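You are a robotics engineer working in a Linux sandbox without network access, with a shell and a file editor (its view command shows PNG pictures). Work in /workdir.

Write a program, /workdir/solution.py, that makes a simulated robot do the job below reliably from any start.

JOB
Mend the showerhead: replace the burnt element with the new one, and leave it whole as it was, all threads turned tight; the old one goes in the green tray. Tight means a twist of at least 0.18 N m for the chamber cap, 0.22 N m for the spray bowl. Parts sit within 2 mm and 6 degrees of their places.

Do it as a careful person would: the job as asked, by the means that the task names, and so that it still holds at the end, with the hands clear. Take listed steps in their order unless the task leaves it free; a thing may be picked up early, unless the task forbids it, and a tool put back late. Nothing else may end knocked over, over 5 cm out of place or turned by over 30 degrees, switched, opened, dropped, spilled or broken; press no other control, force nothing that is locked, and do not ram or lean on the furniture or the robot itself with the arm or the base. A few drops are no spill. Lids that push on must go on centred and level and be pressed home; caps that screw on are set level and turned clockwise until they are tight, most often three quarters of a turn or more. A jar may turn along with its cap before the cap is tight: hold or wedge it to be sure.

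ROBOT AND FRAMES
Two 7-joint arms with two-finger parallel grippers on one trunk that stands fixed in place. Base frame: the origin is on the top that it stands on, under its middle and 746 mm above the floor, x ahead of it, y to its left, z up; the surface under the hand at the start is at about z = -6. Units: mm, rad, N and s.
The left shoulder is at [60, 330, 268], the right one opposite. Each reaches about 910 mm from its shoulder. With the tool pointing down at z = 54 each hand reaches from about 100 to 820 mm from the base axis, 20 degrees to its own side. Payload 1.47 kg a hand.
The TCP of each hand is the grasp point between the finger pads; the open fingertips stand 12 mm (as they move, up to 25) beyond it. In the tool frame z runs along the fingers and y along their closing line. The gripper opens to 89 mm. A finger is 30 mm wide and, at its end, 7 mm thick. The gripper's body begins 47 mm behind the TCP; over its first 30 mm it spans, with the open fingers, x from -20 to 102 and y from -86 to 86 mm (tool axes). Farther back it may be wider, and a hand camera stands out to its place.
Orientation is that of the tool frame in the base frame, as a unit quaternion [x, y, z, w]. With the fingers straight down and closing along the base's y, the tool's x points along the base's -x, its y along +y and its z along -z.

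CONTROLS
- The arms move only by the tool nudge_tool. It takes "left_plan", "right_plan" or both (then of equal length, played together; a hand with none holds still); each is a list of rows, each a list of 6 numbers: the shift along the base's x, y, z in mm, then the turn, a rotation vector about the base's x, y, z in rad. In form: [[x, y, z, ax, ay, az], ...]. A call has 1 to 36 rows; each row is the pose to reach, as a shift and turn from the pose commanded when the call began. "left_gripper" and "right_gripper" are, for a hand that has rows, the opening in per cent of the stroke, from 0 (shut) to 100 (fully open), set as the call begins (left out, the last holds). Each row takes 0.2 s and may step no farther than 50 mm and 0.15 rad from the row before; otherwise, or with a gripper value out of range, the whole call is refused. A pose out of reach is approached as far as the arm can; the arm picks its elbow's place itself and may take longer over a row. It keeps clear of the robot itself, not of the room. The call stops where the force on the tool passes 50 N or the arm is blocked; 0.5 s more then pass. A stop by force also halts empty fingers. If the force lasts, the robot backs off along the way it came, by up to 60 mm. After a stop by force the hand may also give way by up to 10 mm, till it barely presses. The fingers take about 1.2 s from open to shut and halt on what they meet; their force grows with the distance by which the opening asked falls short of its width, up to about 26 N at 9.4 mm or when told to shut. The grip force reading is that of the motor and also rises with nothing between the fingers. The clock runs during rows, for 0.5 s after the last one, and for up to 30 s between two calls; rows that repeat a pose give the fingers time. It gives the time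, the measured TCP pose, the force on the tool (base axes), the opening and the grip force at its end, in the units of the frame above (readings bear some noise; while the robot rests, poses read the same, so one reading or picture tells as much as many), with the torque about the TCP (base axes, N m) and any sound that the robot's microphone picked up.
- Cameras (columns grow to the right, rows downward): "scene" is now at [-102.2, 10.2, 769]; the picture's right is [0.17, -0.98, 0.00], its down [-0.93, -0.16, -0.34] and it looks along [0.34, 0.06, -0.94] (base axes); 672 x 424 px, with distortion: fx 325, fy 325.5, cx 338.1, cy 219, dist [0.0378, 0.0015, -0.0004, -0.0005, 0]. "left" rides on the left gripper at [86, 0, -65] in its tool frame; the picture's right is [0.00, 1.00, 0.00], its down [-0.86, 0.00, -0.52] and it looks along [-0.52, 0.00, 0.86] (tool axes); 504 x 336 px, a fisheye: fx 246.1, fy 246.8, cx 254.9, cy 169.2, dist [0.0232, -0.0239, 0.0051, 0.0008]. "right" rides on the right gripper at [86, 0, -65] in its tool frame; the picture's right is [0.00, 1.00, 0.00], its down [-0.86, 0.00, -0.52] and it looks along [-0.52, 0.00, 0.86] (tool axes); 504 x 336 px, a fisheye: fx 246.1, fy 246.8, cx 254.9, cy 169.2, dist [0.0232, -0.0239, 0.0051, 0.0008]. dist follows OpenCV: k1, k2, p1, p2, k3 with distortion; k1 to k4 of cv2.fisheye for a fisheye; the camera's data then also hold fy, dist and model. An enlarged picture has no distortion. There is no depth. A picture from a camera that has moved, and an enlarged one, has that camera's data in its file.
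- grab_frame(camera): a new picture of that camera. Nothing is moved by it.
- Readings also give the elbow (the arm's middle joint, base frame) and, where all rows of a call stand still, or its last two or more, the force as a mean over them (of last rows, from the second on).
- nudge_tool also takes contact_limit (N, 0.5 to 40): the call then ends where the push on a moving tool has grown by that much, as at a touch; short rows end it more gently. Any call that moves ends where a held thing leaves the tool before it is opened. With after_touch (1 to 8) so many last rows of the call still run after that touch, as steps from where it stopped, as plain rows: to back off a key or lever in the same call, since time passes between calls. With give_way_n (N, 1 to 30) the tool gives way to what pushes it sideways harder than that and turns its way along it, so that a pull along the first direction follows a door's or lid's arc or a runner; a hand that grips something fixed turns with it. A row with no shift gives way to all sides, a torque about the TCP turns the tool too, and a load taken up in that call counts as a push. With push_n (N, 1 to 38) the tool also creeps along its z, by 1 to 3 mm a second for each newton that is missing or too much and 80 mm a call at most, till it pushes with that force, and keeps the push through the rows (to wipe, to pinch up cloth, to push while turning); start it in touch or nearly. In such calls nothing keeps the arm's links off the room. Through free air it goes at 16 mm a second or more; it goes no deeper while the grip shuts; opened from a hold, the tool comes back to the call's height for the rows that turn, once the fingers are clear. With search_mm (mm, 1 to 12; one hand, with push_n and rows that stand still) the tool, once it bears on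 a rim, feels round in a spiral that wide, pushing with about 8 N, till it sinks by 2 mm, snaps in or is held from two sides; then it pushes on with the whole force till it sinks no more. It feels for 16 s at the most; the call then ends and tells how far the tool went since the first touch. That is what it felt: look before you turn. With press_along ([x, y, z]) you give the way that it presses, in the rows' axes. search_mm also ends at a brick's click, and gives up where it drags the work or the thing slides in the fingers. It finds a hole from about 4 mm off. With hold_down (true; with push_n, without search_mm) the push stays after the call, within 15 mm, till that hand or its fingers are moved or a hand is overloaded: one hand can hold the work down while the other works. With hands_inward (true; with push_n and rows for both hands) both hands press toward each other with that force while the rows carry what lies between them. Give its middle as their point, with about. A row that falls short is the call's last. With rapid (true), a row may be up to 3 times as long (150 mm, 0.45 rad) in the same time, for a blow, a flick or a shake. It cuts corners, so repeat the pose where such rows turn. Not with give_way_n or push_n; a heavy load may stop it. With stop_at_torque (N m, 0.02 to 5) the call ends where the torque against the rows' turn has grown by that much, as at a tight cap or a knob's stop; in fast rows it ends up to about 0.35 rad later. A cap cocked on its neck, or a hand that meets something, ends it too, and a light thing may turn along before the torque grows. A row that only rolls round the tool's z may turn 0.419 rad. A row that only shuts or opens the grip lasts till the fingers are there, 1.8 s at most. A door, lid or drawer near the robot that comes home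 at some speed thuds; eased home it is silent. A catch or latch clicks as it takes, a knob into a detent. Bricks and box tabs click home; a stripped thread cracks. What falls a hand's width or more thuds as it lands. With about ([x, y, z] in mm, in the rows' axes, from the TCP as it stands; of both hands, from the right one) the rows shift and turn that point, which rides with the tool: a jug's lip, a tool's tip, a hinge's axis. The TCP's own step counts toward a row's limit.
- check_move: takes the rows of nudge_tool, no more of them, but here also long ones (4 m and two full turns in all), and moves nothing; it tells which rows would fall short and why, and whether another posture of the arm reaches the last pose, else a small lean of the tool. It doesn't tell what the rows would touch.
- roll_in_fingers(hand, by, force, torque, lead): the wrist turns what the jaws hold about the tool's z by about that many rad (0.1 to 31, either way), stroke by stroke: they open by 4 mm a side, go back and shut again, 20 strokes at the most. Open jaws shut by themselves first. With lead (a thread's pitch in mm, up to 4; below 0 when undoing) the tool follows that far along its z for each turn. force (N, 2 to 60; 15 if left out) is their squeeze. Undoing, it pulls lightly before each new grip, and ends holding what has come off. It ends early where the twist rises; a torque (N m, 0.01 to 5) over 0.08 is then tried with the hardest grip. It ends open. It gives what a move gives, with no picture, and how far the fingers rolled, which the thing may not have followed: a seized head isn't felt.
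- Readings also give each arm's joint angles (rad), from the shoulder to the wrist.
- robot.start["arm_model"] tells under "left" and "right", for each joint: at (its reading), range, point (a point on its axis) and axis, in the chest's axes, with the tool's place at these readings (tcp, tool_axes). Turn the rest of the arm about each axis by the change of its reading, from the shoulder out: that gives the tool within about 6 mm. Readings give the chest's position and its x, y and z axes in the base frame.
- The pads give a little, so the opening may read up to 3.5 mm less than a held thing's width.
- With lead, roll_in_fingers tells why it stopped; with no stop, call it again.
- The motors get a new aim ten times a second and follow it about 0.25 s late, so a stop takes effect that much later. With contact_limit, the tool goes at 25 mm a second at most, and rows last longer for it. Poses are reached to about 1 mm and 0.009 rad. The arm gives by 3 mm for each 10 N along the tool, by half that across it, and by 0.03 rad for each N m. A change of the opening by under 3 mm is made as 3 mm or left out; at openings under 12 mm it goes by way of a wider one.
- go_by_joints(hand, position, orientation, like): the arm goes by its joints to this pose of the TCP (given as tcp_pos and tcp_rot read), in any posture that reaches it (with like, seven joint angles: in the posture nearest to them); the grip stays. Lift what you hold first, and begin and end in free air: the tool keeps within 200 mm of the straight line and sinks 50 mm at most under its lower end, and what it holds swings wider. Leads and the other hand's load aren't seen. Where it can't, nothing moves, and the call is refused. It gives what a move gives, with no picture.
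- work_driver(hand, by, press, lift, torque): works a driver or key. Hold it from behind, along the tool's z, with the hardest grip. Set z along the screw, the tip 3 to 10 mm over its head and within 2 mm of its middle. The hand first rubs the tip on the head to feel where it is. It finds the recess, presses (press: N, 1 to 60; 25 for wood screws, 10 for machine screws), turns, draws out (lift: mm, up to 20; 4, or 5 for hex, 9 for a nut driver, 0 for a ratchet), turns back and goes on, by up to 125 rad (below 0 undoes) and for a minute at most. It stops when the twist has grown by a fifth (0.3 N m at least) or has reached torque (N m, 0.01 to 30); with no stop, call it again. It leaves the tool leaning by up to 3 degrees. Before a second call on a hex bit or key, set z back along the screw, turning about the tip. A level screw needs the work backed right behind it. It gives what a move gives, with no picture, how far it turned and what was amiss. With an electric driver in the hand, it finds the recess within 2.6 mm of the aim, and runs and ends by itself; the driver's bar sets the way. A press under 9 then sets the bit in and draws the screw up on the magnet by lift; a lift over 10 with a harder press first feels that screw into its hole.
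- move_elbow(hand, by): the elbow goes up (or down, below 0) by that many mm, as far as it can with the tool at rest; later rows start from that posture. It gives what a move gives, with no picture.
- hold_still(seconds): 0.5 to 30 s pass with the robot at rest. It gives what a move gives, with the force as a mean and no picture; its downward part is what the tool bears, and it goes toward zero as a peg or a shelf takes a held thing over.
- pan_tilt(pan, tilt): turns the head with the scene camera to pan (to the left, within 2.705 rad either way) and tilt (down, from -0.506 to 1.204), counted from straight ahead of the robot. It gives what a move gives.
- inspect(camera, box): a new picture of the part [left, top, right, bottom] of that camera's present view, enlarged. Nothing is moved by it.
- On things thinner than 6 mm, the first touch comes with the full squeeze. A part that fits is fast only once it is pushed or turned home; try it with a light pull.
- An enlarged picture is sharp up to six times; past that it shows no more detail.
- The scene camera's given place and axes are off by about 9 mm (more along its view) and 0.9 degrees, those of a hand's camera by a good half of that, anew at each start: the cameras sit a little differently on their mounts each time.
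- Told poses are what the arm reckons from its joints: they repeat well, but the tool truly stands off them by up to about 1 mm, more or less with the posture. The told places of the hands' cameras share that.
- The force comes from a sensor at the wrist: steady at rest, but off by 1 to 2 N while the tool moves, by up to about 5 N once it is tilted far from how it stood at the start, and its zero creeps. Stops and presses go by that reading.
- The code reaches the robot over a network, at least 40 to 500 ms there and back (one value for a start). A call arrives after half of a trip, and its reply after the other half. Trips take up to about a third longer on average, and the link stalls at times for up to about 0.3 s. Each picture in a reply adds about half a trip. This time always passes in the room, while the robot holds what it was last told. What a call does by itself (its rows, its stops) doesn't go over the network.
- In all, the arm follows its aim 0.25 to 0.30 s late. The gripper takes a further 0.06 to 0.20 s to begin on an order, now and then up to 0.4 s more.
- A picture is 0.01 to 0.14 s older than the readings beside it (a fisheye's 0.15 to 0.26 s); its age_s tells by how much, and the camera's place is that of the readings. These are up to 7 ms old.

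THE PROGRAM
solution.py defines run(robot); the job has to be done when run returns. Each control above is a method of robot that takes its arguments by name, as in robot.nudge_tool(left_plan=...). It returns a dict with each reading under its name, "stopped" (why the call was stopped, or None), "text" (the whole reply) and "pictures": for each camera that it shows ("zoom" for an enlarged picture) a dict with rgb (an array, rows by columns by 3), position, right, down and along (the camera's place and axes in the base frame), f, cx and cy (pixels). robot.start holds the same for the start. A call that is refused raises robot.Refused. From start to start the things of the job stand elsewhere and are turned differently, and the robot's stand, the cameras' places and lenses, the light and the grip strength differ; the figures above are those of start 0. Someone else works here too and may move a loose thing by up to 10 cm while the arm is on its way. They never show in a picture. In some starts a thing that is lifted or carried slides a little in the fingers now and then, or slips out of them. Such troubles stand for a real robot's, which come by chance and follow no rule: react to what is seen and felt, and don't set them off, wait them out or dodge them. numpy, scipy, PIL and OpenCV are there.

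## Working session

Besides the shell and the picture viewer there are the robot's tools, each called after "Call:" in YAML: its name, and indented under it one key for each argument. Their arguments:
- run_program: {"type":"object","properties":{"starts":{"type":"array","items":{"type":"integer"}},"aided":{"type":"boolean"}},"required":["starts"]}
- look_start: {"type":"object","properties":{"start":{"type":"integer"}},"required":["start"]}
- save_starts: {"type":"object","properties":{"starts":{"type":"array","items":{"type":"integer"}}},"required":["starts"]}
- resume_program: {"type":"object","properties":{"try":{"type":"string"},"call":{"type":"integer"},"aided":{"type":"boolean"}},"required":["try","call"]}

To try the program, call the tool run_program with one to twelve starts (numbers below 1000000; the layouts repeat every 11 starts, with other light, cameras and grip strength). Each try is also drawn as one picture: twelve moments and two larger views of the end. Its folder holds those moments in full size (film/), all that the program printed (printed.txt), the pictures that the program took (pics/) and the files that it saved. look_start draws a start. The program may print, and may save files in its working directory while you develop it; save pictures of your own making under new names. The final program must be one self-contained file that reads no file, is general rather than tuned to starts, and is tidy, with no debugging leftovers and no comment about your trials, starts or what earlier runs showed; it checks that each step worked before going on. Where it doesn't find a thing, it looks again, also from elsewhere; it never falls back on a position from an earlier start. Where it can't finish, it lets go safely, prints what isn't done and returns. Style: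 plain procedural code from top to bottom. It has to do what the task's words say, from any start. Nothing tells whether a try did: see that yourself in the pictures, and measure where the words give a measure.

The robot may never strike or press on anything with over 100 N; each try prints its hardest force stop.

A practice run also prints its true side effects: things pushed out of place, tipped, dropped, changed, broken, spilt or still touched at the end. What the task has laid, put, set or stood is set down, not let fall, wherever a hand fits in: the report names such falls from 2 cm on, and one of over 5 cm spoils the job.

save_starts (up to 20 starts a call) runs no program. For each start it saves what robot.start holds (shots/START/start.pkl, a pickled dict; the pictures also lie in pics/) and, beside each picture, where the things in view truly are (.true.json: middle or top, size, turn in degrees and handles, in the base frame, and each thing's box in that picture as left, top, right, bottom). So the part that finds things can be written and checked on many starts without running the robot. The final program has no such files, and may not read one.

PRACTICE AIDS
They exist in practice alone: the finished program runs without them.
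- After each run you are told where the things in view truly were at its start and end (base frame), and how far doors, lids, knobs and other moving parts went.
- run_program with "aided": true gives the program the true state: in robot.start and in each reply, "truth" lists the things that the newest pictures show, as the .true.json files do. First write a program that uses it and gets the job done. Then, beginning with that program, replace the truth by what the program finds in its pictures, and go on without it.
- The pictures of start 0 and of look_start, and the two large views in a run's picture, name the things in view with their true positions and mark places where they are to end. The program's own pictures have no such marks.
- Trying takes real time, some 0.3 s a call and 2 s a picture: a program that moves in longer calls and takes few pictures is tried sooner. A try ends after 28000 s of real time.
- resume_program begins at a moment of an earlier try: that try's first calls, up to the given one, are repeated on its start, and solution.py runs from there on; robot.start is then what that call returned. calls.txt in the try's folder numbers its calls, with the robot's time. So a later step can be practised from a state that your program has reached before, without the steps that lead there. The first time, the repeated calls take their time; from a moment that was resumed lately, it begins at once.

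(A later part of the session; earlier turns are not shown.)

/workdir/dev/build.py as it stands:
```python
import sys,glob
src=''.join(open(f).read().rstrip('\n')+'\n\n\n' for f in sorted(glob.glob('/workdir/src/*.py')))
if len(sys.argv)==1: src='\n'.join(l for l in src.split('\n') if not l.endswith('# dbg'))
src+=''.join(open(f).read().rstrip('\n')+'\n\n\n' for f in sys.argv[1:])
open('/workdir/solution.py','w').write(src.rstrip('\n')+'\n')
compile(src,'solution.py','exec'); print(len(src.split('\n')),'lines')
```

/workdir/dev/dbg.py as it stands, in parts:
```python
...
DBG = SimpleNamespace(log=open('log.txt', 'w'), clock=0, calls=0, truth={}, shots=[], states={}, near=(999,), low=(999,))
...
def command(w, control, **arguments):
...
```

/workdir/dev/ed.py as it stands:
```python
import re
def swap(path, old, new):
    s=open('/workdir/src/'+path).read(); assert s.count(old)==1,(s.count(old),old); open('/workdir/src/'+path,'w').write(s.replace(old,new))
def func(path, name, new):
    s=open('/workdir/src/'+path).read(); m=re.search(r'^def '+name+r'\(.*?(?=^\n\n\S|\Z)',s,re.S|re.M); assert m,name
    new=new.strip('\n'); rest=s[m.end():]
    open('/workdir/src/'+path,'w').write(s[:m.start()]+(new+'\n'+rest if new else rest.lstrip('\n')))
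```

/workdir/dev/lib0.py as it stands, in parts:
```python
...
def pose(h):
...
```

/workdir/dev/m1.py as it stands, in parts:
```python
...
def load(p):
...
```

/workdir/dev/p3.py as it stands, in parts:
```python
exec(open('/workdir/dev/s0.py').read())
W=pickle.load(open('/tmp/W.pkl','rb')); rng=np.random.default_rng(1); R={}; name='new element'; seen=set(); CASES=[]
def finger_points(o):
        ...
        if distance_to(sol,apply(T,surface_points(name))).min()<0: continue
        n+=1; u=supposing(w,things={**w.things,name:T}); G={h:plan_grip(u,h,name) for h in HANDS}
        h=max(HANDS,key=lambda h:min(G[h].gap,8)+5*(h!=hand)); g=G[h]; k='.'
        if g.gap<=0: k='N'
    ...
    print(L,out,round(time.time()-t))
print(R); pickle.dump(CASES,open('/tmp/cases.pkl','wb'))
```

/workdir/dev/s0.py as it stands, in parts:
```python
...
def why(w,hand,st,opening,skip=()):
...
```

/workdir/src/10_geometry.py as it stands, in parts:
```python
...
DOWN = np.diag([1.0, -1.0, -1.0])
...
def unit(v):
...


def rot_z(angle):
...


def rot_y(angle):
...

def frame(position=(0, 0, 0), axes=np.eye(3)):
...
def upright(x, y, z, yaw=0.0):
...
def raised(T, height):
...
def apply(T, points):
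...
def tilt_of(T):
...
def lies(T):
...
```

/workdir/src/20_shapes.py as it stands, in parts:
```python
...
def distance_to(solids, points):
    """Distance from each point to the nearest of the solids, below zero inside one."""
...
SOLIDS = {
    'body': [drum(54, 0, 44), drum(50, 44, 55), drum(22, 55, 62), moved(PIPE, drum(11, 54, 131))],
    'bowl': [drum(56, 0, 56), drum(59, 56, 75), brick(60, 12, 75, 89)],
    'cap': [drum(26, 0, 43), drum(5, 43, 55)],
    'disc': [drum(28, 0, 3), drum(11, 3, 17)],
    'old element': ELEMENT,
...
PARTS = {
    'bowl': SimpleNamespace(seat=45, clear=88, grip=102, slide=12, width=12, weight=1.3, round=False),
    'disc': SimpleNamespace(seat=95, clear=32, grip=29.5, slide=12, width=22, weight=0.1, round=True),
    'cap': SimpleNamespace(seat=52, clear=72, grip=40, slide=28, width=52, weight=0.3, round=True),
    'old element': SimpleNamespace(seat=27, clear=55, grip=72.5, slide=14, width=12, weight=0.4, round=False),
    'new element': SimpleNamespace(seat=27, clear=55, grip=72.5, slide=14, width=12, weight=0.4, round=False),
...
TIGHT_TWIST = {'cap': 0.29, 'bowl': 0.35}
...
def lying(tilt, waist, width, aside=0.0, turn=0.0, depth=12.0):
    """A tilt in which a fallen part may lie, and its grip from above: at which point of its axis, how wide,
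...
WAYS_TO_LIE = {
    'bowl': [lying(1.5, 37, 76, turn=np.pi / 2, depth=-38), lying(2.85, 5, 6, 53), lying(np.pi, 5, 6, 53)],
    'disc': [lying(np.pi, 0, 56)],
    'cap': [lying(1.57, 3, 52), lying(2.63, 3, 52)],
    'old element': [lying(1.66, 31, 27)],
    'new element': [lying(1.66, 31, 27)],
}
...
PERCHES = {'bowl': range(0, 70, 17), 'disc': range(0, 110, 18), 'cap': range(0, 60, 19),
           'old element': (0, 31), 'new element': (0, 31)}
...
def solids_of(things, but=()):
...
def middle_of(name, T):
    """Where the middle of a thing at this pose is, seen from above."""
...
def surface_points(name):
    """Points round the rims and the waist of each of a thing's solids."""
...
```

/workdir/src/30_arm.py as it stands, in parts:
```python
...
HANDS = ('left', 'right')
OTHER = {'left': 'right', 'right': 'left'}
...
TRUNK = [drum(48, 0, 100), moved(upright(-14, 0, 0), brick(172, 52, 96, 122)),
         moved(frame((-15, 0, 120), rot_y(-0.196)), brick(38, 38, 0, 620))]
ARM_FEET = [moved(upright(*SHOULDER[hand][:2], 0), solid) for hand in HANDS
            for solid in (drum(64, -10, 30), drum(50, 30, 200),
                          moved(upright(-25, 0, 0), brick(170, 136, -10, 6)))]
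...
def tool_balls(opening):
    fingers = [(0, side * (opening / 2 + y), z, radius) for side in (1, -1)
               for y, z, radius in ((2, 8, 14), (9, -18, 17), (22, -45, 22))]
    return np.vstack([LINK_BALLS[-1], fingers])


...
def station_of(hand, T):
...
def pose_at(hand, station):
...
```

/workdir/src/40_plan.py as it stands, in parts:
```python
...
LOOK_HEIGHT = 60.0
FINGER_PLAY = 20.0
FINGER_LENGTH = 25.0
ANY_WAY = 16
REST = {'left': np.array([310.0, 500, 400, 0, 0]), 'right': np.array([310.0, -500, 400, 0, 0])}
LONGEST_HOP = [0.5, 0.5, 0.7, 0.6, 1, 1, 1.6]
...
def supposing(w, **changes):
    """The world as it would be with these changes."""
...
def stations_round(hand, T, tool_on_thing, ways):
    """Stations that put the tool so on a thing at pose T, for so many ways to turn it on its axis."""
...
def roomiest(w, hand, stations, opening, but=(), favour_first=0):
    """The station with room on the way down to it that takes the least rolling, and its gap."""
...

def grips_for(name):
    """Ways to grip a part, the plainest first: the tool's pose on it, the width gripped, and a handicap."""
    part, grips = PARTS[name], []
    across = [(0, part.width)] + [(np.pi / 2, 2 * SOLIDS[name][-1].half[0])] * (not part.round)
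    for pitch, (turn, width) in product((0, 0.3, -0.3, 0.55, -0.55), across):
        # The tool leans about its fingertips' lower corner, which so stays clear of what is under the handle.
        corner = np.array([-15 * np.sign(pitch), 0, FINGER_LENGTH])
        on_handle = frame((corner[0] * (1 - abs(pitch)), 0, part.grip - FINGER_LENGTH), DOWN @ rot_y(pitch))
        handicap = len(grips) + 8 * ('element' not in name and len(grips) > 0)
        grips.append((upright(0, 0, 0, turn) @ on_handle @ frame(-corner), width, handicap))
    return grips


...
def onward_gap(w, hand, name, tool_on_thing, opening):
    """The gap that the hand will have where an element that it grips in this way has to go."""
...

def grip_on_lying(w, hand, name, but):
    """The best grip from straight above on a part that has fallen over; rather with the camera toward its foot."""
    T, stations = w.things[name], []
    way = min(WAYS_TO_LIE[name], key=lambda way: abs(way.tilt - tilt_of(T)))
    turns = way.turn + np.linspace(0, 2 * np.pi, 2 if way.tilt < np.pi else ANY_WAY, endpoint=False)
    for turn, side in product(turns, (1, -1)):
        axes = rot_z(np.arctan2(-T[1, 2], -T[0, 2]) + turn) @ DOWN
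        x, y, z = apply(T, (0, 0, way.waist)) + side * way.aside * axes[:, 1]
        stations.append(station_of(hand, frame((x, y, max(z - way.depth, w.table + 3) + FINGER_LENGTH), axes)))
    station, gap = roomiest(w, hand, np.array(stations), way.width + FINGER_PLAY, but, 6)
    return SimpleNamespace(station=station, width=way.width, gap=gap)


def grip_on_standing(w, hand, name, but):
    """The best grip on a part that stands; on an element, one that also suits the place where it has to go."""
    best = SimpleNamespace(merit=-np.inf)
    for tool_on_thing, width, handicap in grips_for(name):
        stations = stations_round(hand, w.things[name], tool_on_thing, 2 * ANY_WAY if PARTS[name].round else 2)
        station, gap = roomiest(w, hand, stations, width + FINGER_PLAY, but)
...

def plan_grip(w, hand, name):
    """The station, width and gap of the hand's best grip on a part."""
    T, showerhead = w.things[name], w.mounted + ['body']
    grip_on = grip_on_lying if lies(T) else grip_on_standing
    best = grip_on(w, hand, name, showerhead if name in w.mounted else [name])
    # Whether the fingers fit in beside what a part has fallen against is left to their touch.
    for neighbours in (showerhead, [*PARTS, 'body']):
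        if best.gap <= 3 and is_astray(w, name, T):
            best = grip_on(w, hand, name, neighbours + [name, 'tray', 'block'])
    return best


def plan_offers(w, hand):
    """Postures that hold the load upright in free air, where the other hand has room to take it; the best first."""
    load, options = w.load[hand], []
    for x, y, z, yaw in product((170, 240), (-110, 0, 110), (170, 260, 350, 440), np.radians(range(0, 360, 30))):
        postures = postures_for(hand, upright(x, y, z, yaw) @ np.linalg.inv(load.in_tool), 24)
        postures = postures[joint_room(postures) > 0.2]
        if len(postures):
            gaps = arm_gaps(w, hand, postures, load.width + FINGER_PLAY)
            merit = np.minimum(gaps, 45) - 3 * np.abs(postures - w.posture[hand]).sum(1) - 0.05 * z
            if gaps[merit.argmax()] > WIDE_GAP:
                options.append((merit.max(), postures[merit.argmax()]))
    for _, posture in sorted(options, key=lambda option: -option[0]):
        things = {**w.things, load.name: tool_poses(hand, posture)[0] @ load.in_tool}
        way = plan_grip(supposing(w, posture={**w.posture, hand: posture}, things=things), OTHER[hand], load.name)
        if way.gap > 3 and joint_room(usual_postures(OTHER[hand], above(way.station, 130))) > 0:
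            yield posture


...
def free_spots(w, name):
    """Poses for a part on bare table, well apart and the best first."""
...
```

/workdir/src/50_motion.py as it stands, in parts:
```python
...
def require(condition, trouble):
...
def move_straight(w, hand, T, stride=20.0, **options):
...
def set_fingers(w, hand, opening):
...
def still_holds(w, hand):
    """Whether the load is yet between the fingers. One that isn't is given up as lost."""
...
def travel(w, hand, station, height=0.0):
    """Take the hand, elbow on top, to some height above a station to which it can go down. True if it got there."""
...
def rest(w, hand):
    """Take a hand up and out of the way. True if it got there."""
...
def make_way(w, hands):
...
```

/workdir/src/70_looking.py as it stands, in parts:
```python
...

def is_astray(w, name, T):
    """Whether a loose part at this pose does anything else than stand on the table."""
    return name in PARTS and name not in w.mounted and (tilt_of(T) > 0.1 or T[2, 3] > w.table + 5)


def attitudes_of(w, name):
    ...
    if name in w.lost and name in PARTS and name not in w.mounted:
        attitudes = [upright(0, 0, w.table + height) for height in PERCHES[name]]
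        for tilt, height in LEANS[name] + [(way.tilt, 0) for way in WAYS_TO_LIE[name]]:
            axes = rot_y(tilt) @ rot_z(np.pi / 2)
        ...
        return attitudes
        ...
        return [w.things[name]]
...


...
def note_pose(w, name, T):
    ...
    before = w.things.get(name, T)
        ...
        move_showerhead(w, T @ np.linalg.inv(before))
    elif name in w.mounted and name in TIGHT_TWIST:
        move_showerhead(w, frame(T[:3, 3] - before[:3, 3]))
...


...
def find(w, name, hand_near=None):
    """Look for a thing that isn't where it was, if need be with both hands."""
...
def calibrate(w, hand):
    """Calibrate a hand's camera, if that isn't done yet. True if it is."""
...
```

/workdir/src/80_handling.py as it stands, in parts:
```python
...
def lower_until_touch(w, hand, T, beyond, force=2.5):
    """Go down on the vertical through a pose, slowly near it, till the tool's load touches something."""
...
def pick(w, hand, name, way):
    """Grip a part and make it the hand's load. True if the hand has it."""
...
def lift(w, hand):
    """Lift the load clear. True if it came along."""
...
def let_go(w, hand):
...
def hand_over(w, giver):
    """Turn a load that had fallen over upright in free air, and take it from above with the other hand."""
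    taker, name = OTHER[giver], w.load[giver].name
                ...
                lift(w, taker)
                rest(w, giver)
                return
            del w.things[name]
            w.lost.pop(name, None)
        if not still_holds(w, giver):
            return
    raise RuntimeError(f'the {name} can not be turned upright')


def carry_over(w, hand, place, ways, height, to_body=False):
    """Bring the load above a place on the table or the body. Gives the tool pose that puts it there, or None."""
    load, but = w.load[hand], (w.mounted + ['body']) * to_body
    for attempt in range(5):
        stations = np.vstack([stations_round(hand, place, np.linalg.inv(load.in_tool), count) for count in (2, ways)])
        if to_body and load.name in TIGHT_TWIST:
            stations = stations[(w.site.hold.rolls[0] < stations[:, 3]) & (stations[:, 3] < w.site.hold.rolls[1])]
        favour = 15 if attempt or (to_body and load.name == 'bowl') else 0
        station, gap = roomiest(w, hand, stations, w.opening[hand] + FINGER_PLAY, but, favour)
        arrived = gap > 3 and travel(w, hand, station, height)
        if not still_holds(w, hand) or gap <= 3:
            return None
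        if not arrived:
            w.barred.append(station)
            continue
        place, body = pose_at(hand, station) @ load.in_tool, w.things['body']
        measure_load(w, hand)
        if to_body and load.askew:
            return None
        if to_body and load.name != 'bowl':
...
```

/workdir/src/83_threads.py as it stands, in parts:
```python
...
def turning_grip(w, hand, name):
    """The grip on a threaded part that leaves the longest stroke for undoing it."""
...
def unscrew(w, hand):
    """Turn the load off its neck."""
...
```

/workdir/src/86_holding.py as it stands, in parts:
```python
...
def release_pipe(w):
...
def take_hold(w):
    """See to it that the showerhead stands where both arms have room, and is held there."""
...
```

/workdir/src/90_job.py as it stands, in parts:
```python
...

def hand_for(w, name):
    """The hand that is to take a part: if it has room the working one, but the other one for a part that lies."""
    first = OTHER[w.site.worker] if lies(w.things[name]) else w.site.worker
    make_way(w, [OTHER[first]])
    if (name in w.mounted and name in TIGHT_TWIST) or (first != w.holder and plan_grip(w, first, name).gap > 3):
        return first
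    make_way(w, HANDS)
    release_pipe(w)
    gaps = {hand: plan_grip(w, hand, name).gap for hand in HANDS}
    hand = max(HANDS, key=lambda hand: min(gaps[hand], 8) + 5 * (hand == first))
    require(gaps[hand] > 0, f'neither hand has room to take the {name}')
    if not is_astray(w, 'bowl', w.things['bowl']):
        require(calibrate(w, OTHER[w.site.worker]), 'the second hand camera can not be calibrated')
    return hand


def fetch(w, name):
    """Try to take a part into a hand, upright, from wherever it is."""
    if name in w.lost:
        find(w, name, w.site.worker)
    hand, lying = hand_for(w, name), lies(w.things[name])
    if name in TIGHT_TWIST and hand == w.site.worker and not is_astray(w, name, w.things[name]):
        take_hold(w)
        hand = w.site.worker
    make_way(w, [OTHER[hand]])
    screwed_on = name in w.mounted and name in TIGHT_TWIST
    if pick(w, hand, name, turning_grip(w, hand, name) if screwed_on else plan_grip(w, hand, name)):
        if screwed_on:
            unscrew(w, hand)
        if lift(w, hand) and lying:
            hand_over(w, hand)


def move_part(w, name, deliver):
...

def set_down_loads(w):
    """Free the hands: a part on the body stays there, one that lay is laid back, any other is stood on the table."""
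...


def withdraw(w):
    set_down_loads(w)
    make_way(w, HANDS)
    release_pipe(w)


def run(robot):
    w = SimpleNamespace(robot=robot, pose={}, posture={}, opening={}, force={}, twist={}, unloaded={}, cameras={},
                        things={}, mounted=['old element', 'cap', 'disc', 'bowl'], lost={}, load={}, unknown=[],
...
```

```bash
cd /workdir && cat > dev/p4.py <<'E'
exec(open('/workdir/dev/s0.py').read())
name='new element'
for L,k,u,h,g in pickle.load(open('/tmp/cases.pkl','rb'))[::int(sys.argv[1])]:
    T=u.things[name]; P=apply(T,surface_points(name))
    print(L,k,middle_of(name,T).round(),T[:2,2].round(1),{o:round(x) for o,x in [(o,distance_to(s,P).min()) for o,s in [(o,solids_of({o:U})) for o,U in u.things.items() if o!=name]+[('trunk',TRUNK),('feet',ARM_FEET)]] if x<50},end='')
    import io,contextlib
    b=io.StringIO()
    with contextlib.redirect_stdout(b): why(u,h,g.station,g.width+20,[name])
    print('',h,g.station[3:],b.getvalue()[b.getvalue().index('{'):],end='')
E
python3 dev/p4.py 2
```

```text
0 T [255.  80.] [ 0.4 -0.9] {'body': 14, 'disc': 32} left [-0.22  0.  ] {'body': (-15, 26)}
0 T [240. 108.] [-0.2 -1. ] {'body': 1} left [2.3 0. ] {'body': (-2, 23)}
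1 N [113. -42.] [-0.3  1. ] {'tray': 33, 'trunk': 47} left [0.12 0.  ] {'trunk': (-4, 19), 'self': (-4.0,)}
1 N [95. 30.] [ 0.6 -0.8] {'trunk': 30} left [-2.55  0.  ] {'trunk': (-27, 18), 'self': (-27.0,)}
1 N [ 78. -18.] [-0.6  0.8] {'tray': 32, 'trunk': 5} left [0.65 0.  ] {'trunk': (-30, 19), 'self': (-30.0,)}
1 N [82. -2.] [-0.5  0.8] {'tray': 43, 'trunk': 10} left [0.51 0.  ] {'trunk': (-42, 19), 'self': (-42.0,)}
2 N [362.   1.] [-0.4  0.9] {'leaflet': 3} left [-0.28  0.  ] {'leaflet': (-29, 18)}
2 N [379. -44.] [-0.3  1. ] {'leaflet': 28} left [-0.43  0.  ] {'leaflet': (-2, 18)}
3 T [ 79. -70.] [ 0.3 -0.9] {'tray': 7, 'trunk': 28} left [0.28 0.  ] {'tray': (-8, 25)}
3 T [197.  19.] [0.3 0.9] {'body': 8, 'block': 31, 'disc': 24} left [-0.75  0.  ] {'body': (-4, 26)}
3 N [76. 19.] [-0.1  1. ] {'body': 34, 'trunk': 14} left [0.05 0.  ] {'trunk': (-44, 19), 'self': (-44.0,)}
3 N [ 91. -29.] [-0.7  0.7] {'tray': 42, 'trunk': 15} left [0.64 0.  ] {'trunk': (-18, 19), 'self': (-18.0,)}
3 N [ 85. -29.] [-0.6  0.8] {'tray': 36, 'trunk': 10} left [0.56 0.  ] {'trunk': (-20, 19), 'self': (-20.0,)}
4 N [377.  13.] [1. 0.] {'leaflet': 0} left [-2.35  0.  ] {'leaflet': (-7, 25)}
4 N [389. -12.] [-1.   0.1] {'leaflet': 22} left [0.71 0.  ] {'leaflet': (-10, 23)}
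4 N [389. -21.] [-1.  -0.1] {'leaflet': 31} left [0.9 0. ] {'leaflet': (-1, 23)}
5 T [127. 108.] [ 0.9 -0.5] {'body': 4} left [-2.37  0.  ] {'body': (-20, 25)}
5 T [161.  70.] [ 1.  -0.2] {'body': 25, 'block': 31, 'cap': 45} left [-2.16  0.  ] {'body': (-9, 26)}
5 N [-13. 222.] [-0.5  0.8] {'feet': 8} right [-2.72  0.  ] {'other': (-30,)}
5 N [94. 38.] [ 1.  -0.3] {'trunk': 24} left [-1.96  0.  ] {'trunk': (-18, 18), 'self': (-18.0,)}
6 N [ 82. -54.] [-0.9  0.5] {'tray': 40, 'trunk': 18} left [0.99 0.  ] {'trunk': (-12, 18), 'self': (-12.0,)}
6 N [102.  46.] [-1.   0.2] {'body': 37, 'disc': 47, 'trunk': 33} left [1.27 0.  ] {'trunk': (-9, 19), 'self': (-9.0,)}
6 N [ 83. -32.] [-1.   0.1] {'trunk': 8} left [1.36 0.  ] {'trunk': (-21, 18), 'self': (-21.0,)}
7 N [72. 35.] [-0.3 -0.9] {'disc': 33, 'trunk': 3} left [2.75 0.  ] {'trunk': (-19, 18), 'self': (-19.0,)}
7 N [119. -34.] [0.4 0.9] {'tray': 29, 'block': 39} left [-0.59  0.  ] {'trunk': (-16, 27), 'self': (-16.0,)}
7 N [125. -33.] [-0.7 -0.7] {'tray': 30, 'block': 29} left [2.2 0. ] {'trunk': (-1, 24), 'self': (-1.0,)}
8 N [104.  -9.] [-0.9  0.4] {'tray': 28, 'trunk': 24} left [1.02 0.  ] {'trunk': (-11, 19), 'self': (-11.0,)}
8 T [261.  54.] [ 0.8 -0.6] {'leaflet': 0, 'cap': 12} right [1.36 0.  ] {'leaflet': (3, 22), 'cap': (-14, 26)}
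8 N [117.  25.] [-0.4  0.9] {'body': 15} left [0.19 0.  ] {'trunk': (-19, 27), 'self': (-19.0,)}
9 T [ 260. -466.] [-0.7  0.7] {'block': 43, 'bowl': 13} right [-0.21  0.  ] {'bowl': (-24, 27)}
9 T [ 173. -539.] [-0.3 -0.9] {'tray': 16} right [2.33 0.  ] {'tray': (-5, 25)}
10 N [80. 46.] [-0. -1.] {'tray': 47, 'block': 42, 'trunk': 21} right [0.04 0.  ] {'trunk': (-15, 19), 'self': (-15.0,)}
10 N [47. 59.] [-0.9  0.5] {'block': 10, 'trunk': 13} right [-2.1  0. ] {'trunk': (-38, 24), 'self': (-38.0,)}
10 N [65. 58.] [-0.7  0.7] {'block': 19, 'trunk': 26} right [-2.31  0.  ] {'trunk': (-28, 24), 'self': (-28.0,)}
10 N [69. 62.] [-0.2  1. ] {'tray': 47, 'block': 20, 'trunk': 22} right [0.28 0.  ] {'trunk': (-14, 27), 'self': (-14.0,)}
10 N [68. 34.] [-0.8  0.6] {'block': 39, 'trunk': 11} right [-2.23  0.  ] {'trunk': (-42, 18), 'self': (-42.0,)}
```

```bash
cd /workdir && cp -r src dev/src_038 && cat > /tmp/e.py <<'E'
exec(open('/workdir/dev/ed.py').read())
func('40_plan.py','grips_for','''
def leaning(pitch):
    """Pose of a tool that leans about its fingertips' lower corner, which stays near the origin and at its level."""
    corner = np.array([-15 * np.sign(pitch), 0, FINGER_LENGTH])
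    return frame((corner[0] * (1 - abs(pitch)), 0, 0), DOWN @ rot_y(pitch)) @ frame(-corner)


def grips_for(name):
    """Ways to grip a part that stands, the plainest first: the tool's pose on it, the width gripped, a handicap."""
    part, grips = PARTS[name], []
    across = [(0, part.width)] + [(np.pi / 2, 2 * SOLIDS[name][-1].half[0])] * (not part.round)
    for pitch, (turn, width) in product((0, 0.3, -0.3, 0.55, -0.55), across):
        handicap = len(grips) + 8 * ('element' not in name and len(grips) > 0)
        grips.append((upright(0, 0, part.grip - FINGER_LENGTH, turn) @ leaning(pitch), width, handicap))
    return grips
''')
func('40_plan.py','grip_on_lying','''
def grip_on_lying(w, hand, name, but):
    """The best grip on a part that has fallen over; rather a plain one, in which it can be handed over."""
    T, best = w.things[name], SimpleNamespace(merit=-np.inf)
    tilt = min((way.tilt for way in WAYS_TO_LIE[name]), key=lambda tilt: abs(tilt - tilt_of(T)))
    ways = [way for way in WAYS_TO_LIE[name] if way.tilt == tilt]
    for way, pitch in product(ways, (0, 0.35, -0.35, 0.7, -0.7, 1, -1)):
        stations, plain = [], way is ways[0] and pitch == 0
        for turn, side in product(np.linspace(0, 2 * np.pi, 2 if tilt < np.pi else ANY_WAY, endpoint=False), (1, -1)):
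            yaw = np.arctan2(-T[1, 2], -T[0, 2]) + way.turn + turn
            x, y, z = apply(T, (0, 0, way.waist)) + rot_z(yaw) @ (0, side * way.aside, 0)
            stations.append(station_of(hand, upright(x, y, max(z - way.depth, w.table + 3), yaw) @ leaning(pitch)))
        station, gap = roomiest(w, hand, np.array(stations), way.width + FINGER_PLAY - TIP_SLACK, but, 6)
        merit = min(gap, 14) + 20 * (plain and gap > 3) - 4 * abs(pitch)
        if merit >= best.merit:
            best = SimpleNamespace(station=station, width=way.width, gap=gap, merit=merit, plain=plain)
    return best
''')
swap('40_plan.py',"FINGER_LENGTH = 25.0\n","FINGER_LENGTH = 25.0\nTIP_SLACK = 16.0\n")
swap('20_shapes.py',"""    'old element': [lying(1.66, 31, 27)],
    'new element': [lying(1.66, 31, 27)],""","""    'old element': [lying(1.66, 31, 27), lying(1.66, 31, 62, turn=np.pi / 2)],
    'new element': [lying(1.66, 31, 27), lying(1.66, 31, 62, turn=np.pi / 2)],""")
E
python3 /tmp/e.py; sed -i 's/min(G\[h\].gap,8)+5\*(h!=hand)/G[h].merit+5*(h!=hand)/; s/        if k!=.\..: CASES/        if k=="." and not g.plain: k=","\n        if k not in ".,": CASES/' dev/p3.py; time python3 dev/p3.py; python3 dev/p4.py 1
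```

```text
0 .,.....,,.,. 1
1 ,.,,...,,,N. 1
2 ..,N....,,,. 1
3 T,,,TA,,..,, 1
4 ,.A,.,,..... 1
5 ,,,,.,,..,., 1
6 T..,,,,,..., 1
7 ,..,,..,AA., 1
8 ...,.T.T.,TA 1
9 ..,.A....,.T 1
10 ,,,,,.,T,,,, 1
{'.': 58, ',': 58, 'N': 2, 'T': 8, 'A': 6}
1 N [82. -2.] [-0.5  0.8] {'tray': 43, 'trunk': 10} left [ 2.06 -0.7 ] {'body': (-11, 21), 'trunk': (3, 22), 'self': (3.0,)}
2 N [362.   1.] [-0.4  0.9] {'leaflet': 3} left [-0.27 -0.7 ] {'leaflet': (-4, 22)}
3 T [ 79. -70.] [ 0.3 -0.9] {'tray': 7, 'trunk': 28} left [0.28 0.  ] {'tray': (-8, 25)}
3 T [76. 19.] [-0.1  1. ] {'body': 34, 'trunk': 14} left [-1.56  1.  ] {'body': (-24, 27), 'trunk': (7, 21), 'self': (7.0,)}
3 A [101.  17.] [ 0.5 -0.9] {'body': 22, 'trunk': 34} left [-2.79  1.  ] {'trunk': (-3, 23), 'self': (-3.0,)}
4 A [377.  13.] [1. 0.] {'leaflet': 0} left [2.38 1.  ] {'leaflet': (1, 25), 'bowl': (-1, 17)}
6 T [175.  35.] [ 0.9 -0.3] {'body': 16, 'bowl': 26} left [-2.28  0.  ] {'body': (-15, 26)}
7 A [133. -20.] [-0.5 -0.8] {'tray': 44, 'block': 24} left [2.35 0.  ] {'trunk': (2, 24), 'self': (2.0,)}
7 A [125. -33.] [-0.7 -0.7] {'tray': 30, 'block': 29} left [2.2 0. ] {'trunk': (-1, 24), 'self': (-1.0,)}
8 T [179. -28.] [ 1.  -0.2] {'tray': 29, 'block': 9, 'cap': 12} right [-1.36  0.  ] {'block': (-5, 22)}
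8 T [261.  54.] [ 0.8 -0.6] {'leaflet': 0, 'cap': 12} right [1.36 0.  ] {'leaflet': (3, 22), 'cap': (-14, 26)}
8 T [117.  25.] [-0.4  0.9] {'body': 15} left [ 1.75 -0.35] {'body': (-12, 23)}
8 A [130.  30.] [-0.5  0.9] {'body': 8} left [0.28 0.  ] {'trunk': (-3, 27), 'self': (-3.0,)}
9 A [ 166. -406.] [-0.9  0.4] {'block': 10, 'feet': 15} left [ 2.54 -0.7 ] {'self': (-4.0,)}
9 T [ 278. -487.] [-0.2  1. ] {'bowl': 4} left [-0.02  1.  ] {'body': (-1, 14), 'bowl': (-32, 18)}
10 T [55. 95.] [-0.4  0.9] {'tray': 48, 'block': 4, 'trunk': 37} right [0.36 0.  ] {'block': (-4, 25)}
real	0m21.560s
user	0m21.229s
sys	0m0.496s
```

```bash
cd /workdir && cat > /tmp/e.py <<'E'
exec(open('/workdir/dev/ed.py').read())
swap('40_plan.py',"TIP_SLACK = 16.0\n","")
swap('40_plan.py'," - TIP_SLACK","")
swap('40_plan.py',"FINGER_PLAY = 20.0","FINGER_PLAY = 14.0")
swap('30_arm.py',"((2, 8, 14), (9","((-2, 8, 14), (9")
func('40_plan.py','plan_grip','''
def plan_grip(w, hand, name):
    """The station, width, gap and merit of the hand's best grip on a part."""
    T = w.things[name]
    grip_on = grip_on_lying if lies(T) else grip_on_standing
    if name in w.mounted:
        return grip_on(w, hand, name, w.mounted + ['body'])
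    # If the part's neighbours seem to leave no room, it is left to the fingers' touch whether they fit in.
    for slack in (0, 8, 20, 100):
        things = {thing: frame(slack * (thing != 'leaflet') * unit(U[:3, 3] - T[:3, 3])) @ U
                  for thing, U in w.things.items()}
        best = grip_on(supposing(w, things=things), hand, name, [name])
        best.merit -= 2 * min(slack, 30)
        if best.gap > 1:
            break
    return best
''')
E
python3 /tmp/e.py; time python3 dev/p3.py; python3 dev/p4.py 1
```

```text
0 .,.....,,.,. 1
1 ,.,A...,A,A. 1
2 ..,N...,,,.. 1
3 ,,,,,,..,,., 1
4 .T,.,,....,, 1
5 ,,,.,,..,.,. 1
6 ,.,.,,T,,,.. 1
7 .,.,..,..,., 1
8 .,..,.T.T.TT 1
9 ......,,,,.. 2
10 .,,,,,.,T,,, 1
{'.': 61, ',': 60, 'A': 3, 'N': 1, 'T': 7}
1 A [95. 30.] [ 0.6 -0.8] {'trunk': 30} left [-2.57  1.  ] {'trunk': (0, 23), 'self': (-0.0,)}
1 A [ 78. -18.] [-0.6  0.8] {'tray': 32, 'trunk': 5} left [-2.51  1.  ] {'tray': (1, 23), 'trunk': (3, 22), 'self': (3.0,)}
1 A [82. -2.] [-0.5  0.8] {'tray': 43, 'trunk': 10} left [-1.09  1.  ] {'body': (3, 17), 'trunk': (2, 25), 'self': (2.0,)}
2 N [362.   1.] [-0.4  0.9] {'leaflet': 3, 'cap': 48} left [-0.27 -0.7 ] {'leaflet': (-7, 22)}
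4 T [377.  13.] [1. 0.] {'leaflet': 0} left [2.38 1.  ] {'leaflet': (2, 25), 'bowl': (-1, 17)}
6 T [187. -66.] [ 0.9 -0.4] {'block': 21, 'bowl': 5} left [0.82 0.35] {'bowl': (-1, 24)}
8 T [179. -28.] [ 1.  -0.2] {'tray': 29, 'block': 9, 'cap': 12} right [-1.36  0.  ] {'block': (-4, 22)}
8 T [261.  54.] [ 0.8 -0.6] {'leaflet': 0, 'cap': 12} right [1.36 0.  ] {'leaflet': (5, 22), 'cap': (-14, 26)}
8 T [96. 44.] [-0.9  0.3] {'body': 19, 'trunk': 31} left [ 1.08 -0.35] {'body': (-12, 23), 'cap': (3, 21), 'trunk': (5, 27), 'self': (5.0,)}
8 T [117.  25.] [-0.4  0.9] {'body': 15} left [1.77 0.  ] {'body': (-7, 23), 'trunk': (6, 18), 'self': (6.0,)}
10 T [55. 95.] [-0.4  0.9] {'tray': 48, 'block': 4, 'trunk': 37} left [-2.76  0.  ] {'block': (-4, 22)}
real	0m24.025s
user	0m23.559s
sys	0m0.547s
```

```bash
cd /workdir && cat > /tmp/e.py <<'E'
exec(open('/workdir/dev/ed.py').read())
func('40_plan.py','grip_on_lying','''
def rated(station, gap, width, handicap):
    merit = min(gap, 16) + 20 * (gap > 3) - handicap
    return SimpleNamespace(station=station, gap=gap, width=width, plain=handicap == 0, merit=merit)


def grips_on_lying(w, hand, name, but):
    """Rated grips on a part that has fallen over. In a plain one it can be handed over."""
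    T = w.things[name]
    tilt = min((way.tilt for way in WAYS_TO_LIE[name]), key=lambda tilt: abs(tilt - tilt_of(T)))
    ways = [way for way in WAYS_TO_LIE[name] if way.tilt == tilt]
    for way, pitch in product(ways, (0, 0.35, -0.35, 0.7, -0.7, 1, -1)):
        stations, handicap = [], 14 * (way is not ways[0] or pitch != 0) + 4 * abs(pitch)
        for turn, side in product(np.linspace(0, 2 * np.pi, 2 if tilt < np.pi else ANY_WAY, endpoint=False), (1, -1)):
            yaw = np.arctan2(-T[1, 2], -T[0, 2]) + way.turn + turn
            x, y, z = apply(T, (0, 0, way.waist)) + rot_z(yaw) @ (0, side * way.aside, 0)
            stations.append(station_of(hand, upright(x, y, max(z - way.depth, w.table + 3), yaw) @ leaning(pitch)))
        yield rated(*roomiest(w, hand, np.array(stations), way.width + FINGER_PLAY, but, 6), way.width, handicap)
''')
func('40_plan.py','grip_on_standing','''
def grips_on_standing(w, hand, name, but):
    """Rated grips on a part that stands; those on an element also by the room where it has to go."""
    for tool_on_thing, width, handicap in grips_for(name):
        stations = stations_round(hand, w.things[name], tool_on_thing, 2 * ANY_WAY if PARTS[name].round else 2)
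        station, gap = roomiest(w, hand, stations, width + FINGER_PLAY, but)
        if 'element' in name and gap > 0:
            gap = min(gap, onward_gap(w, hand, name, tool_on_thing, width + FINGER_PLAY))
        yield rated(station, gap, width, handicap)
        if gap >= 16:
            return
''')
func('40_plan.py','plan_grip','''
def plan_grip(w, hand, name, slacks=(0, 8, 20, 100)):
    """The hand's best grip on a part. If its neighbours seem to leave no room, they are thought of as farther off:
    it is then left to the fingers' touch whether they fit in."""
    T, but = w.things[name], w.mounted + ['body'] if name in w.mounted else [name]
    grips_on = grips_on_lying if lies(T) else grips_on_standing
    for slack in slacks:
        things = {thing: frame(slack * (thing not in but + ['leaflet']) * unit(U[:3, 3] - T[:3, 3])) @ U
                  for thing, U in w.things.items()}
        best = max(grips_on(supposing(w, things=things), hand, name, but), key=lambda way: way.merit)
        best.merit -= 2 * min(slack, 30)
        if best.gap > 1:
            break
    return best
''')
swap('40_plan.py',"""        way = plan_grip(supposing(w, posture={**w.posture, hand: posture}, things=things), OTHER[hand], load.name)
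""","""        offered = supposing(w, posture={**w.posture, hand: posture}, things=things)
        way = plan_grip(offered, OTHER[hand], load.name, [0])
""")
swap('80_handling.py','''    """Turn a load that had fallen over upright in free air, and take it from above with the other hand."""''','''    """Turn a load that lay upright in free air, and take it from above with the other hand. True if done."""''')
swap('80_handling.py',"""                rest(w, giver)
                return
            del w.things[name]
            w.lost.pop(name, None)
        if not still_holds(w, giver):
            return
    raise RuntimeError(f'the {name} can not be turned upright')
""","""                rest(w, giver)
                return True
            del w.things[name]
            w.lost.pop(name, None)
        if not still_holds(w, giver):
            break
    return False


def lay_down(w, hand):
    \"\"\"Lay a load as it lay before, but on a free spot, where it can be gripped plainly.\"\"\"
    load = w.load[hand]
    lowest = apply(load.origin, surface_points(load.name))[:, 2].min()
    on_table = frame((*-middle_of(load.name, load.origin), -lowest)) @ load.origin @ np.linalg.inv(load.in_tool)
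    make_way(w, HANDS)
    for place in free_spots(w, load.name):
        stations = stations_round(hand, place, on_table, ANY_WAY)
        laid = [supposing(w, things={**w.things, load.name: pose_at(hand, s) @ load.in_tool}) for s in stations]
        merits = np.array([plan_grip(world, hand, load.name, [0]).merit for world in laid])
        station, gap = roomiest(w, hand, stations[merits >= min(merits.max(), 30)], load.width + FINGER_PLAY)
        if gap > 5 and merits.max() > 23 and travel(w, hand, station, LOOK_HEIGHT):
            lower_until_touch(w, hand, pose_at(hand, station), 5)
            if still_holds(w, hand):
                let_go(w, hand)
        if not still_holds(w, hand):
            return
    raise RuntimeError(f'there is no place to lay down the {load.name}')
""")
func('90_job.py','hand_for','''
def hand_for(w, name):
    """The hand that is to take a part: if it has room the working one, but the other one for a part that lies."""
    first = OTHER[w.site.worker] if lies(w.things[name]) else w.site.worker
    make_way(w, [OTHER[first]])
    if is_screwed_on(w, name) or (first == w.site.worker and plan_grip(w, first, name, [0]).gap > 3):
        return first
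    make_way(w, HANDS)
    release_pipe(w)
    ways = {hand: plan_grip(w, hand, name) for hand in HANDS}
    hand = max(HANDS, key=lambda hand: (ways[hand].gap > 0, ways[hand].merit + 8 * (hand == first)))
    require(ways[hand].gap > 0, f'neither hand has room to take the {name}')
    if not is_astray(w, 'bowl', w.things['bowl']):
        calibrate(w, OTHER[w.site.worker])
    return hand
''')
func('90_job.py','fetch','''
def fetch(w, name):
    """Try to take a part into a hand, upright, from wherever it is."""
    if name in w.lost:
        find(w, name, w.site.worker)
    hand, fallen = hand_for(w, name), lies(w.things[name])
    if name in TIGHT_TWIST and hand == w.site.worker and not is_astray(w, name, w.things[name]):
        take_hold(w)
        hand = w.site.worker
    make_way(w, [OTHER[hand]])
    way = turning_grip(w, hand, name) if is_screwed_on(w, name) else plan_grip(w, hand, name)
    if pick(w, hand, name, way):
        if is_screwed_on(w, name):
            unscrew(w, hand)
        if lift(w, hand) and fallen and not (way.plain and hand_over(w, hand)) and hand in w.load:
            lay_down(w, hand)
''')
func('90_job.py','set_down_loads','')
func('90_job.py','withdraw','''
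def withdraw(w):
    """Free the hands and take them away. A part that is on the body stays there, any other goes on the table."""
    for hand, load in list(w.load.items()):
        (let_go if load.name in w.mounted else lay_down if lies(load.origin) else lay_aside)(w, hand)
    make_way(w, HANDS)
    release_pipe(w)
''')
swap('70_looking.py','''def is_astray(w, name, T):''','''def is_screwed_on(w, name):
    return name in w.mounted and name in TIGHT_TWIST


def is_astray(w, name, T):''')
swap('70_looking.py',"    elif name in w.mounted and name in TIGHT_TWIST:","    elif is_screwed_on(w, name):")
swap('70_looking.py',"""        attitudes = [upright(0, 0, w.table + height) for height in PERCHES[name]]
""","""        fell = name not in w.things or w.things[name][2, 3] > w.table + 20 or 'element' not in name
        attitudes = [upright(0, 0, w.table + height) for height in PERCHES[name] if fell or not height]
""")
E
python3 /tmp/e.py; time python3 dev/p3.py h
```

```text
0 .,.....,,.,. 9
1 ,.,A...HA,A. 12
2 ..,N...,,H.. 12
3 ,,,,,,..,,., 8
4 .N,.,,....,, 8
5 ,,,.,,..H.H. 15
6 ,.H.,,T,,,.. 10
7 .,.,..,..,., 8
8 .,..,.H.T.TT 9
9 ......H,,,.. 13
10 .,,H,,.,,,,, 13
{'.': 61, ',': 54, 'A': 3, 'H': 8, 'N': 2, 'T': 4}
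real	2m8.289s
user	2m7.546s
sys	0m0.581s
```

```bash
cd /workdir && cat > /tmp/e.py <<'E'
exec(open('/workdir/dev/ed.py').read())
swap('70_looking.py',"""        fell = name not in w.things or w.things[name][2, 3] > w.table + 20 or 'element' not in name
""","""        fell = name not in w.things or is_astray(w, name, w.things[name])
""")
E
python3 /tmp/e.py; cat > dev/topple.py <<'E'
TOPPLED = []
_fetch = fetch
def fetch(w, name):
    _fetch(w, name)
    if name == 'new element' and w.load and not TOPPLED and not lies(list(w.load.values())[0].origin) and list(w.load.values())[0].origin[2, 3] < 50:
        TOPPLED.append(1); hand = list(w.load)[0]; l = w.load[hand]; rng = np.random.default_rng(int(abs(w.robot.start['left_tcp_pos'][0]) * 10 + 1000 * abs(w.table)))
        sol = solids_of(w.things) + TRUNK + ARM_FEET
        for _ in range(3000):
            a = rng.uniform(0, 6.28); s = rng.choice([1, -1]); P = frame(np.r_[np.cos(a), np.sin(a), 0] * rng.uniform(45, 100)) @ l.origin @ upright(0, 0, 0, rng.uniform(0, 6.28))
            c = distance_to(sol, apply(P @ frame((3 * s, 0, 17), rot_y(1.66 * s)), surface_points(name))).min()
            if not 0 < c < 25: continue
            T = P @ frame((0, 0, 2), rot_y(0.3 * s)) @ np.linalg.inv(l.in_tool); st, g = roomiest(w, hand, station_of(hand, T)[None], 45)
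            if g > 4 and travel(w, hand, st, 60): break
        else:
            print('no topple'); return
        move_straight(w, hand, T, 5, contact_limit=3); set_fingers(w, hand, 45); command(w, 'hold_still', seconds=2); move_straight(w, hand, raised(T, 60))
        w.things[name] = l.origin; del w.load[hand]; command(w, 'grab_frame', camera=hand); t = DBG.now.get(name, {})
        print('TOPPLED', t.get('centre'), t.get('tilt'), round(c), DBG.calls)
_hand_over = hand_over
def hand_over(w, giver):
    c = DBG.calls; r = _hand_over(w, giver); print('HANDED', r, list(w.load), c, DBG.calls); return r
_lay_down = lay_down
def lay_down(w, hand):
    c = DBG.calls; l = w.load[hand]; _lay_down(w, hand); print('LAID', hand, l.width, round(station_of(hand, w.pose[hand])[4], 2), c, DBG.calls)
E
python3 dev/build.py dev/dbg.py dev/topple.py
```

```text
2245 lines
```

Call:
run_program:
  starts: [66,11,13,67,69,71,73,76]
  aided: true

```text
start 66: the program ran to its end; ended at 541 s after 291 calls; force stops 0; side effects: none; picture: runs/039_start66/film.png
truly, at the start (base frame, mm): showerhead body middle [184.0, 90.0, 30.0], turned -102.0 degrees; new element middle [287.0, 79.0, 30.0], turned -155.0 degrees; spray bowl middle [176.0, 53.0, 89.0], turned -102.0 degrees; green tray top [107.0, -146.0, 3.0], turned -124.0 degrees; showerhead leaflet middle [458.0, 41.0, 132.0], turned -102.0 degrees; small wooden block middle [236.0, -103.0, 6.0], turned -97.0 degrees; tray middle [107.0, -146.0, 13.0], turned -124.0 degrees
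truly, at the end (base frame, mm): showerhead body middle [183.0, 91.0, 30.0], turned -101.0 degrees; new element middle [344.0, 127.0, 14.0], turned 83.0 degrees; baffle disc middle [280.0, -7.0, 8.0], turned -67.0 degrees; chamber cap middle [70.0, 130.0, 27.0], turned -112.0 degrees; spray bowl middle [325.0, -248.0, 44.0], turned 113.0 degrees; burnt element middle [101.0, -142.0, 17.0], turned -103.0 degrees; green tray top [107.0, -140.0, 3.0], turned -125.0 degrees
TOPPLED [344.0, 127.0, 14.0] 95 9 265
MOVED new element [109. -42.] 508.2
Stopped: neither hand has room to take the new element.
Not done: plug in the new element, screw the chamber cap tight, put back the baffle disc, screw the spray bowl tight.
END new [168  74  15]t95 bowl[ 149 -301   45]t0 old t 95 (23, 21, 136) (177, 56) cpu 93

start 11: the program ran to its end; ended at 957 s after 512 calls; force stops 0; side effects: none; picture: runs/039_start11/film.png
truly, at the start (base frame, mm): showerhead body middle [184.0, 90.0, 25.0], turned -102.0 degrees; new element middle [287.0, 79.0, 25.0], turned -155.0 degrees; spray bowl middle [176.0, 53.0, 83.0], turned -102.0 degrees; green tray top [107.0, -146.0, -2.0], turned -124.0 degrees; showerhead leaflet middle [458.0, 41.0, 126.0], turned -102.0 degrees; small wooden block middle [236.0, -103.0, 1.0], turned -97.0 degrees; tray middle [107.0, -146.0, 8.0], turned -124.0 degrees
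truly, at the end (base frame, mm): showerhead body middle [182.0, 92.0, 25.0], turned -103.0 degrees; new element middle [174.0, 55.0, 52.0], turned -103.0 degrees; spray bowl middle [173.0, 54.0, 83.0], turned -102.0 degrees; burnt element middle [101.0, -142.0, 12.0], turned -106.0 degrees; green tray top [107.0, -140.0, -2.0], turned -125.0 degrees
TOPPLED [313.0, 27.0, 9.0] 92 2 272
MOVED new element [ 55. -44.] 507.2
HANDED True ['right'] 324 352
The showerhead is mended.
END new [ 1  1 58]t0 bowl[ 0  0 89]t0 old t 95 (22, 22, 269) (142, 346) cpu 114

start 13: the program ran to its end; ended at 1666 s after 781 calls; force stops 0; side effects: none; picture: runs/039_start13/film.png
truly, at the start (base frame, mm): showerhead body middle [137.0, 131.0, 31.0], turned -102.0 degrees; new element middle [341.0, -84.0, 31.0], turned 23.0 degrees; spray bowl middle [129.0, 94.0, 89.0], turned -102.0 degrees; green tray top [60.0, -163.0, 4.0], turned -120.0 degrees; showerhead leaflet middle [439.0, 200.0, 132.0], turned -97.0 degrees; small wooden block middle [233.0, -58.0, 7.0], turned -92.0 degrees
truly, at the end (base frame, mm): showerhead body middle [135.0, 131.0, 31.0], turned -102.0 degrees; new element middle [127.0, 93.0, 58.0], turned -102.0 degrees; spray bowl middle [127.0, 93.0, 89.0], turned -103.0 degrees; burnt element middle [61.0, -160.0, 18.0], turned -52.0 degrees; green tray top [60.0, -163.0, 4.0], turned -120.0 degrees; showerhead leaflet middle [442.0, 209.0, 132.0], turned -97.0 degrees
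TOPPLED [296.0, 0.0, 14.0] 95 7 329
MOVED new element [-48.  53.] 667.1
LAID left 62.8 -0.0 495 503
HANDED True ['right'] 519 552
The showerhead is mended.
END new [ 0  0 58]t0 bowl[ 0  0 89]t0 old t 95 (9, 27, 326) (172, 526) cpu 251

start 67: the program ran to its end; ended at 1040 s after 565 calls; force stops 0; side effects: none; picture: runs/039_start67/film.png
truly, at the start (base frame, mm): showerhead body middle [159.0, 169.0, 26.0], turned -87.0 degrees; new element middle [149.0, -9.0, 26.0], turned -130.0 degrees; spray bowl middle [162.0, 130.0, 84.0], turned -87.0 degrees; green tray top [42.0, -146.0, -1.0], turned -136.0 degrees; showerhead leaflet middle [465.0, 109.0, 127.0], turned -105.0 degrees; small wooden block middle [224.0, -88.0, 2.0], turned -97.0 degrees
truly, at the end (base frame, mm): showerhead body middle [159.0, 170.0, 26.0], turned -87.0 degrees; spray bowl middle [161.0, 131.0, 84.0], turned -100.0 degrees; burnt element middle [37.0, -145.0, 13.0], turned -68.0 degrees; green tray top [42.0, -146.0, -1.0], turned -136.0 degrees
TOPPLED [213.0, -14.0, 9.0] 95 1 293
MOVED new element [68. 27.] 553.7
HANDED True ['right'] 343 373
SLID new element [ 1.79 -1.11 -2.8 ] 1 699.6
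The showerhead is mended.
END new [ 1  0 58]t0 bowl[ 0 -1 89]t0 old t 95 (26, 21, 154) (96, 259) cpu 119

start 69: the program ran to its end; ended at 1284 s after 645 calls; force stops 0; side effects: none; picture: runs/039_start69/film.png
truly, at the start (base frame, mm): showerhead body middle [125.0, 134.0, 24.0], turned -89.0 degrees; new element middle [141.0, -9.0, 24.0], turned -161.0 degrees; spray bowl middle [126.0, 96.0, 83.0], turned -89.0 degrees; green tray top [9.0, -147.0, -3.0], turned -94.0 degrees; showerhead leaflet middle [460.0, 124.0, 126.0], turned -100.0 degrees; small wooden block middle [204.0, -76.0, 0.0], turned -96.0 degrees
truly, at the end (base frame, mm): showerhead body middle [123.0, 135.0, 24.0], turned -89.0 degrees; new element middle [124.0, 97.0, 51.0], turned -89.0 degrees; spray bowl middle [124.0, 96.0, 83.0], turned -91.0 degrees; burnt element middle [3.0, -144.0, 11.0], turned 103.0 degrees; green tray top [6.0, -142.0, -3.0], turned -95.0 degrees
TOPPLED [217.0, 42.0, 8.0] 95 5 268
MOVED new element [73. 20.] 568.1
LAID left 26.7 0.34 359 373
HANDED True ['right'] 394 433
SLID new element [ 2.14 -0.21 -3.04] 1 897.6
The showerhead is mended.
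END new [ 0  0 58]t0 bowl[ 0 -1 90]t0 old t 95 (34, 15, 426) (105, 427) cpu 182

start 71: the program ran to its end; ended at 1163 s after 586 calls; force stops 0; side effects: none; picture: runs/039_start71/film.png
truly, at the start (base frame, mm): showerhead body middle [172.0, 202.0, 28.0], turned -88.0 degrees; new element middle [44.0, 118.0, 28.0], turned -129.0 degrees; spray bowl middle [174.0, 164.0, 86.0], turned -88.0 degrees; green tray top [86.0, -144.0, 1.0], turned -62.0 degrees; showerhead leaflet middle [424.0, 138.0, 129.0], turned -78.0 degrees; small wooden block middle [205.0, -11.0, 4.0], turned -96.0 degrees
truly, at the end (base frame, mm): showerhead body middle [168.0, 203.0, 28.0], turned -88.0 degrees; spray bowl middle [169.0, 165.0, 86.0], turned -84.0 degrees; burnt element middle [81.0, -149.0, 15.0], turned -80.0 degrees; green tray top [86.0, -151.0, 1.0], turned -61.0 degrees
TOPPLED [104.0, 86.0, 11.0] 95 13 260
MOVED new element [62.  1.] 652.5
HANDED True ['left'] 354 385
The showerhead is mended.
END new [ 1  0 58]t0 bowl[ 0  0 89]t0 old t 95 (31, 21, 501) (136, 234) cpu 237

start 73: the program ran to its end; ended at 1056 s after 526 calls; force stops 0; side effects: none; picture: runs/039_start73/film.png
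truly, at the start (base frame, mm): showerhead body middle [165.0, 142.0, 30.0], turned -52.0 degrees; new element middle [104.0, -15.0, 30.0], turned 155.0 degrees; spray bowl middle [189.0, 111.0, 89.0], turned -52.0 degrees; green tray top [74.0, -152.0, 3.0], turned -104.0 degrees; showerhead leaflet middle [388.0, 127.0, 132.0], turned -88.0 degrees; small wooden block middle [213.0, -25.0, 6.0], turned -89.0 degrees
truly, at the end (base frame, mm): showerhead body middle [172.0, 96.0, 30.0], turned -22.0 degrees; new element middle [122.0, -76.0, 14.0], turned -86.0 degrees; baffle disc middle [207.0, -127.0, 8.0], turned 22.0 degrees; chamber cap middle [-19.0, -142.0, 27.0], turned 44.0 degrees; spray bowl middle [313.0, -188.0, 44.0], turned 135.0 degrees; burnt element middle [80.0, -151.0, 18.0], turned 76.0 degrees; green tray top [78.0, -152.0, 3.0], turned -103.0 degrees
TOPPLED [122.0, -76.0, 14.0] 95 1 285
MOVED new element [ 48. -58.] 578.2
Stopped: the new element could not be brought to its place.
Not done: plug in the new element, screw the chamber cap tight, put back the baffle disc, screw the spray bowl tight.
END new [ -86 -158   15]t95 bowl[ 105 -270   45]t0 old t 95 (25, 21, 155) (142, 257) cpu 308

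start 76: the program ran to its end; ended at 2174 s after 929 calls; force stops 0; side effects: none; picture: runs/039_start76/film.png
truly, at the start (base frame, mm): showerhead body middle [147.0, -132.0, 28.0], turned 90.0 degrees; new element middle [140.0, 18.0, 28.0], turned 32.0 degrees; spray bowl middle [147.0, -93.0, 86.0], turned 90.0 degrees; green tray top [193.0, 136.0, 1.0], turned 55.0 degrees; tray middle [193.0, 136.0, 11.0], turned 55.0 degrees
truly, at the end (base frame, mm): showerhead body middle [156.0, -130.0, 28.0], turned 104.0 degrees; new element middle [112.0, 96.0, 11.0], turned 46.0 degrees; baffle disc middle [41.0, -138.0, 5.0], turned 67.0 degrees; chamber cap middle [208.0, -3.0, 24.0], turned -45.0 degrees; spray bowl middle [-155.0, 176.0, 41.0], turned 23.0 degrees; burnt element middle [192.0, 138.0, 15.0], turned -58.0 degrees; green tray top [194.0, 136.0, 1.0], turned 54.0 degrees
TOPPLED [148.0, 15.0, 11.0] 95 16 285
MOVED new element [   4. -106.] 908.0
MOVED new element [ 16. 131.] 1204.3
MOVED new element [ -21. -130.] 2157.7
Stopped: neither hand has room to take the new element.
Not done: plug in the new element, screw the chamber cap tight, put back the baffle disc, screw the spray bowl tight.
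END new [-35 189  14]t95 bowl[-302  269   44]t0 old t 95 (33, 21, 170) (80, 254) cpu 747
```

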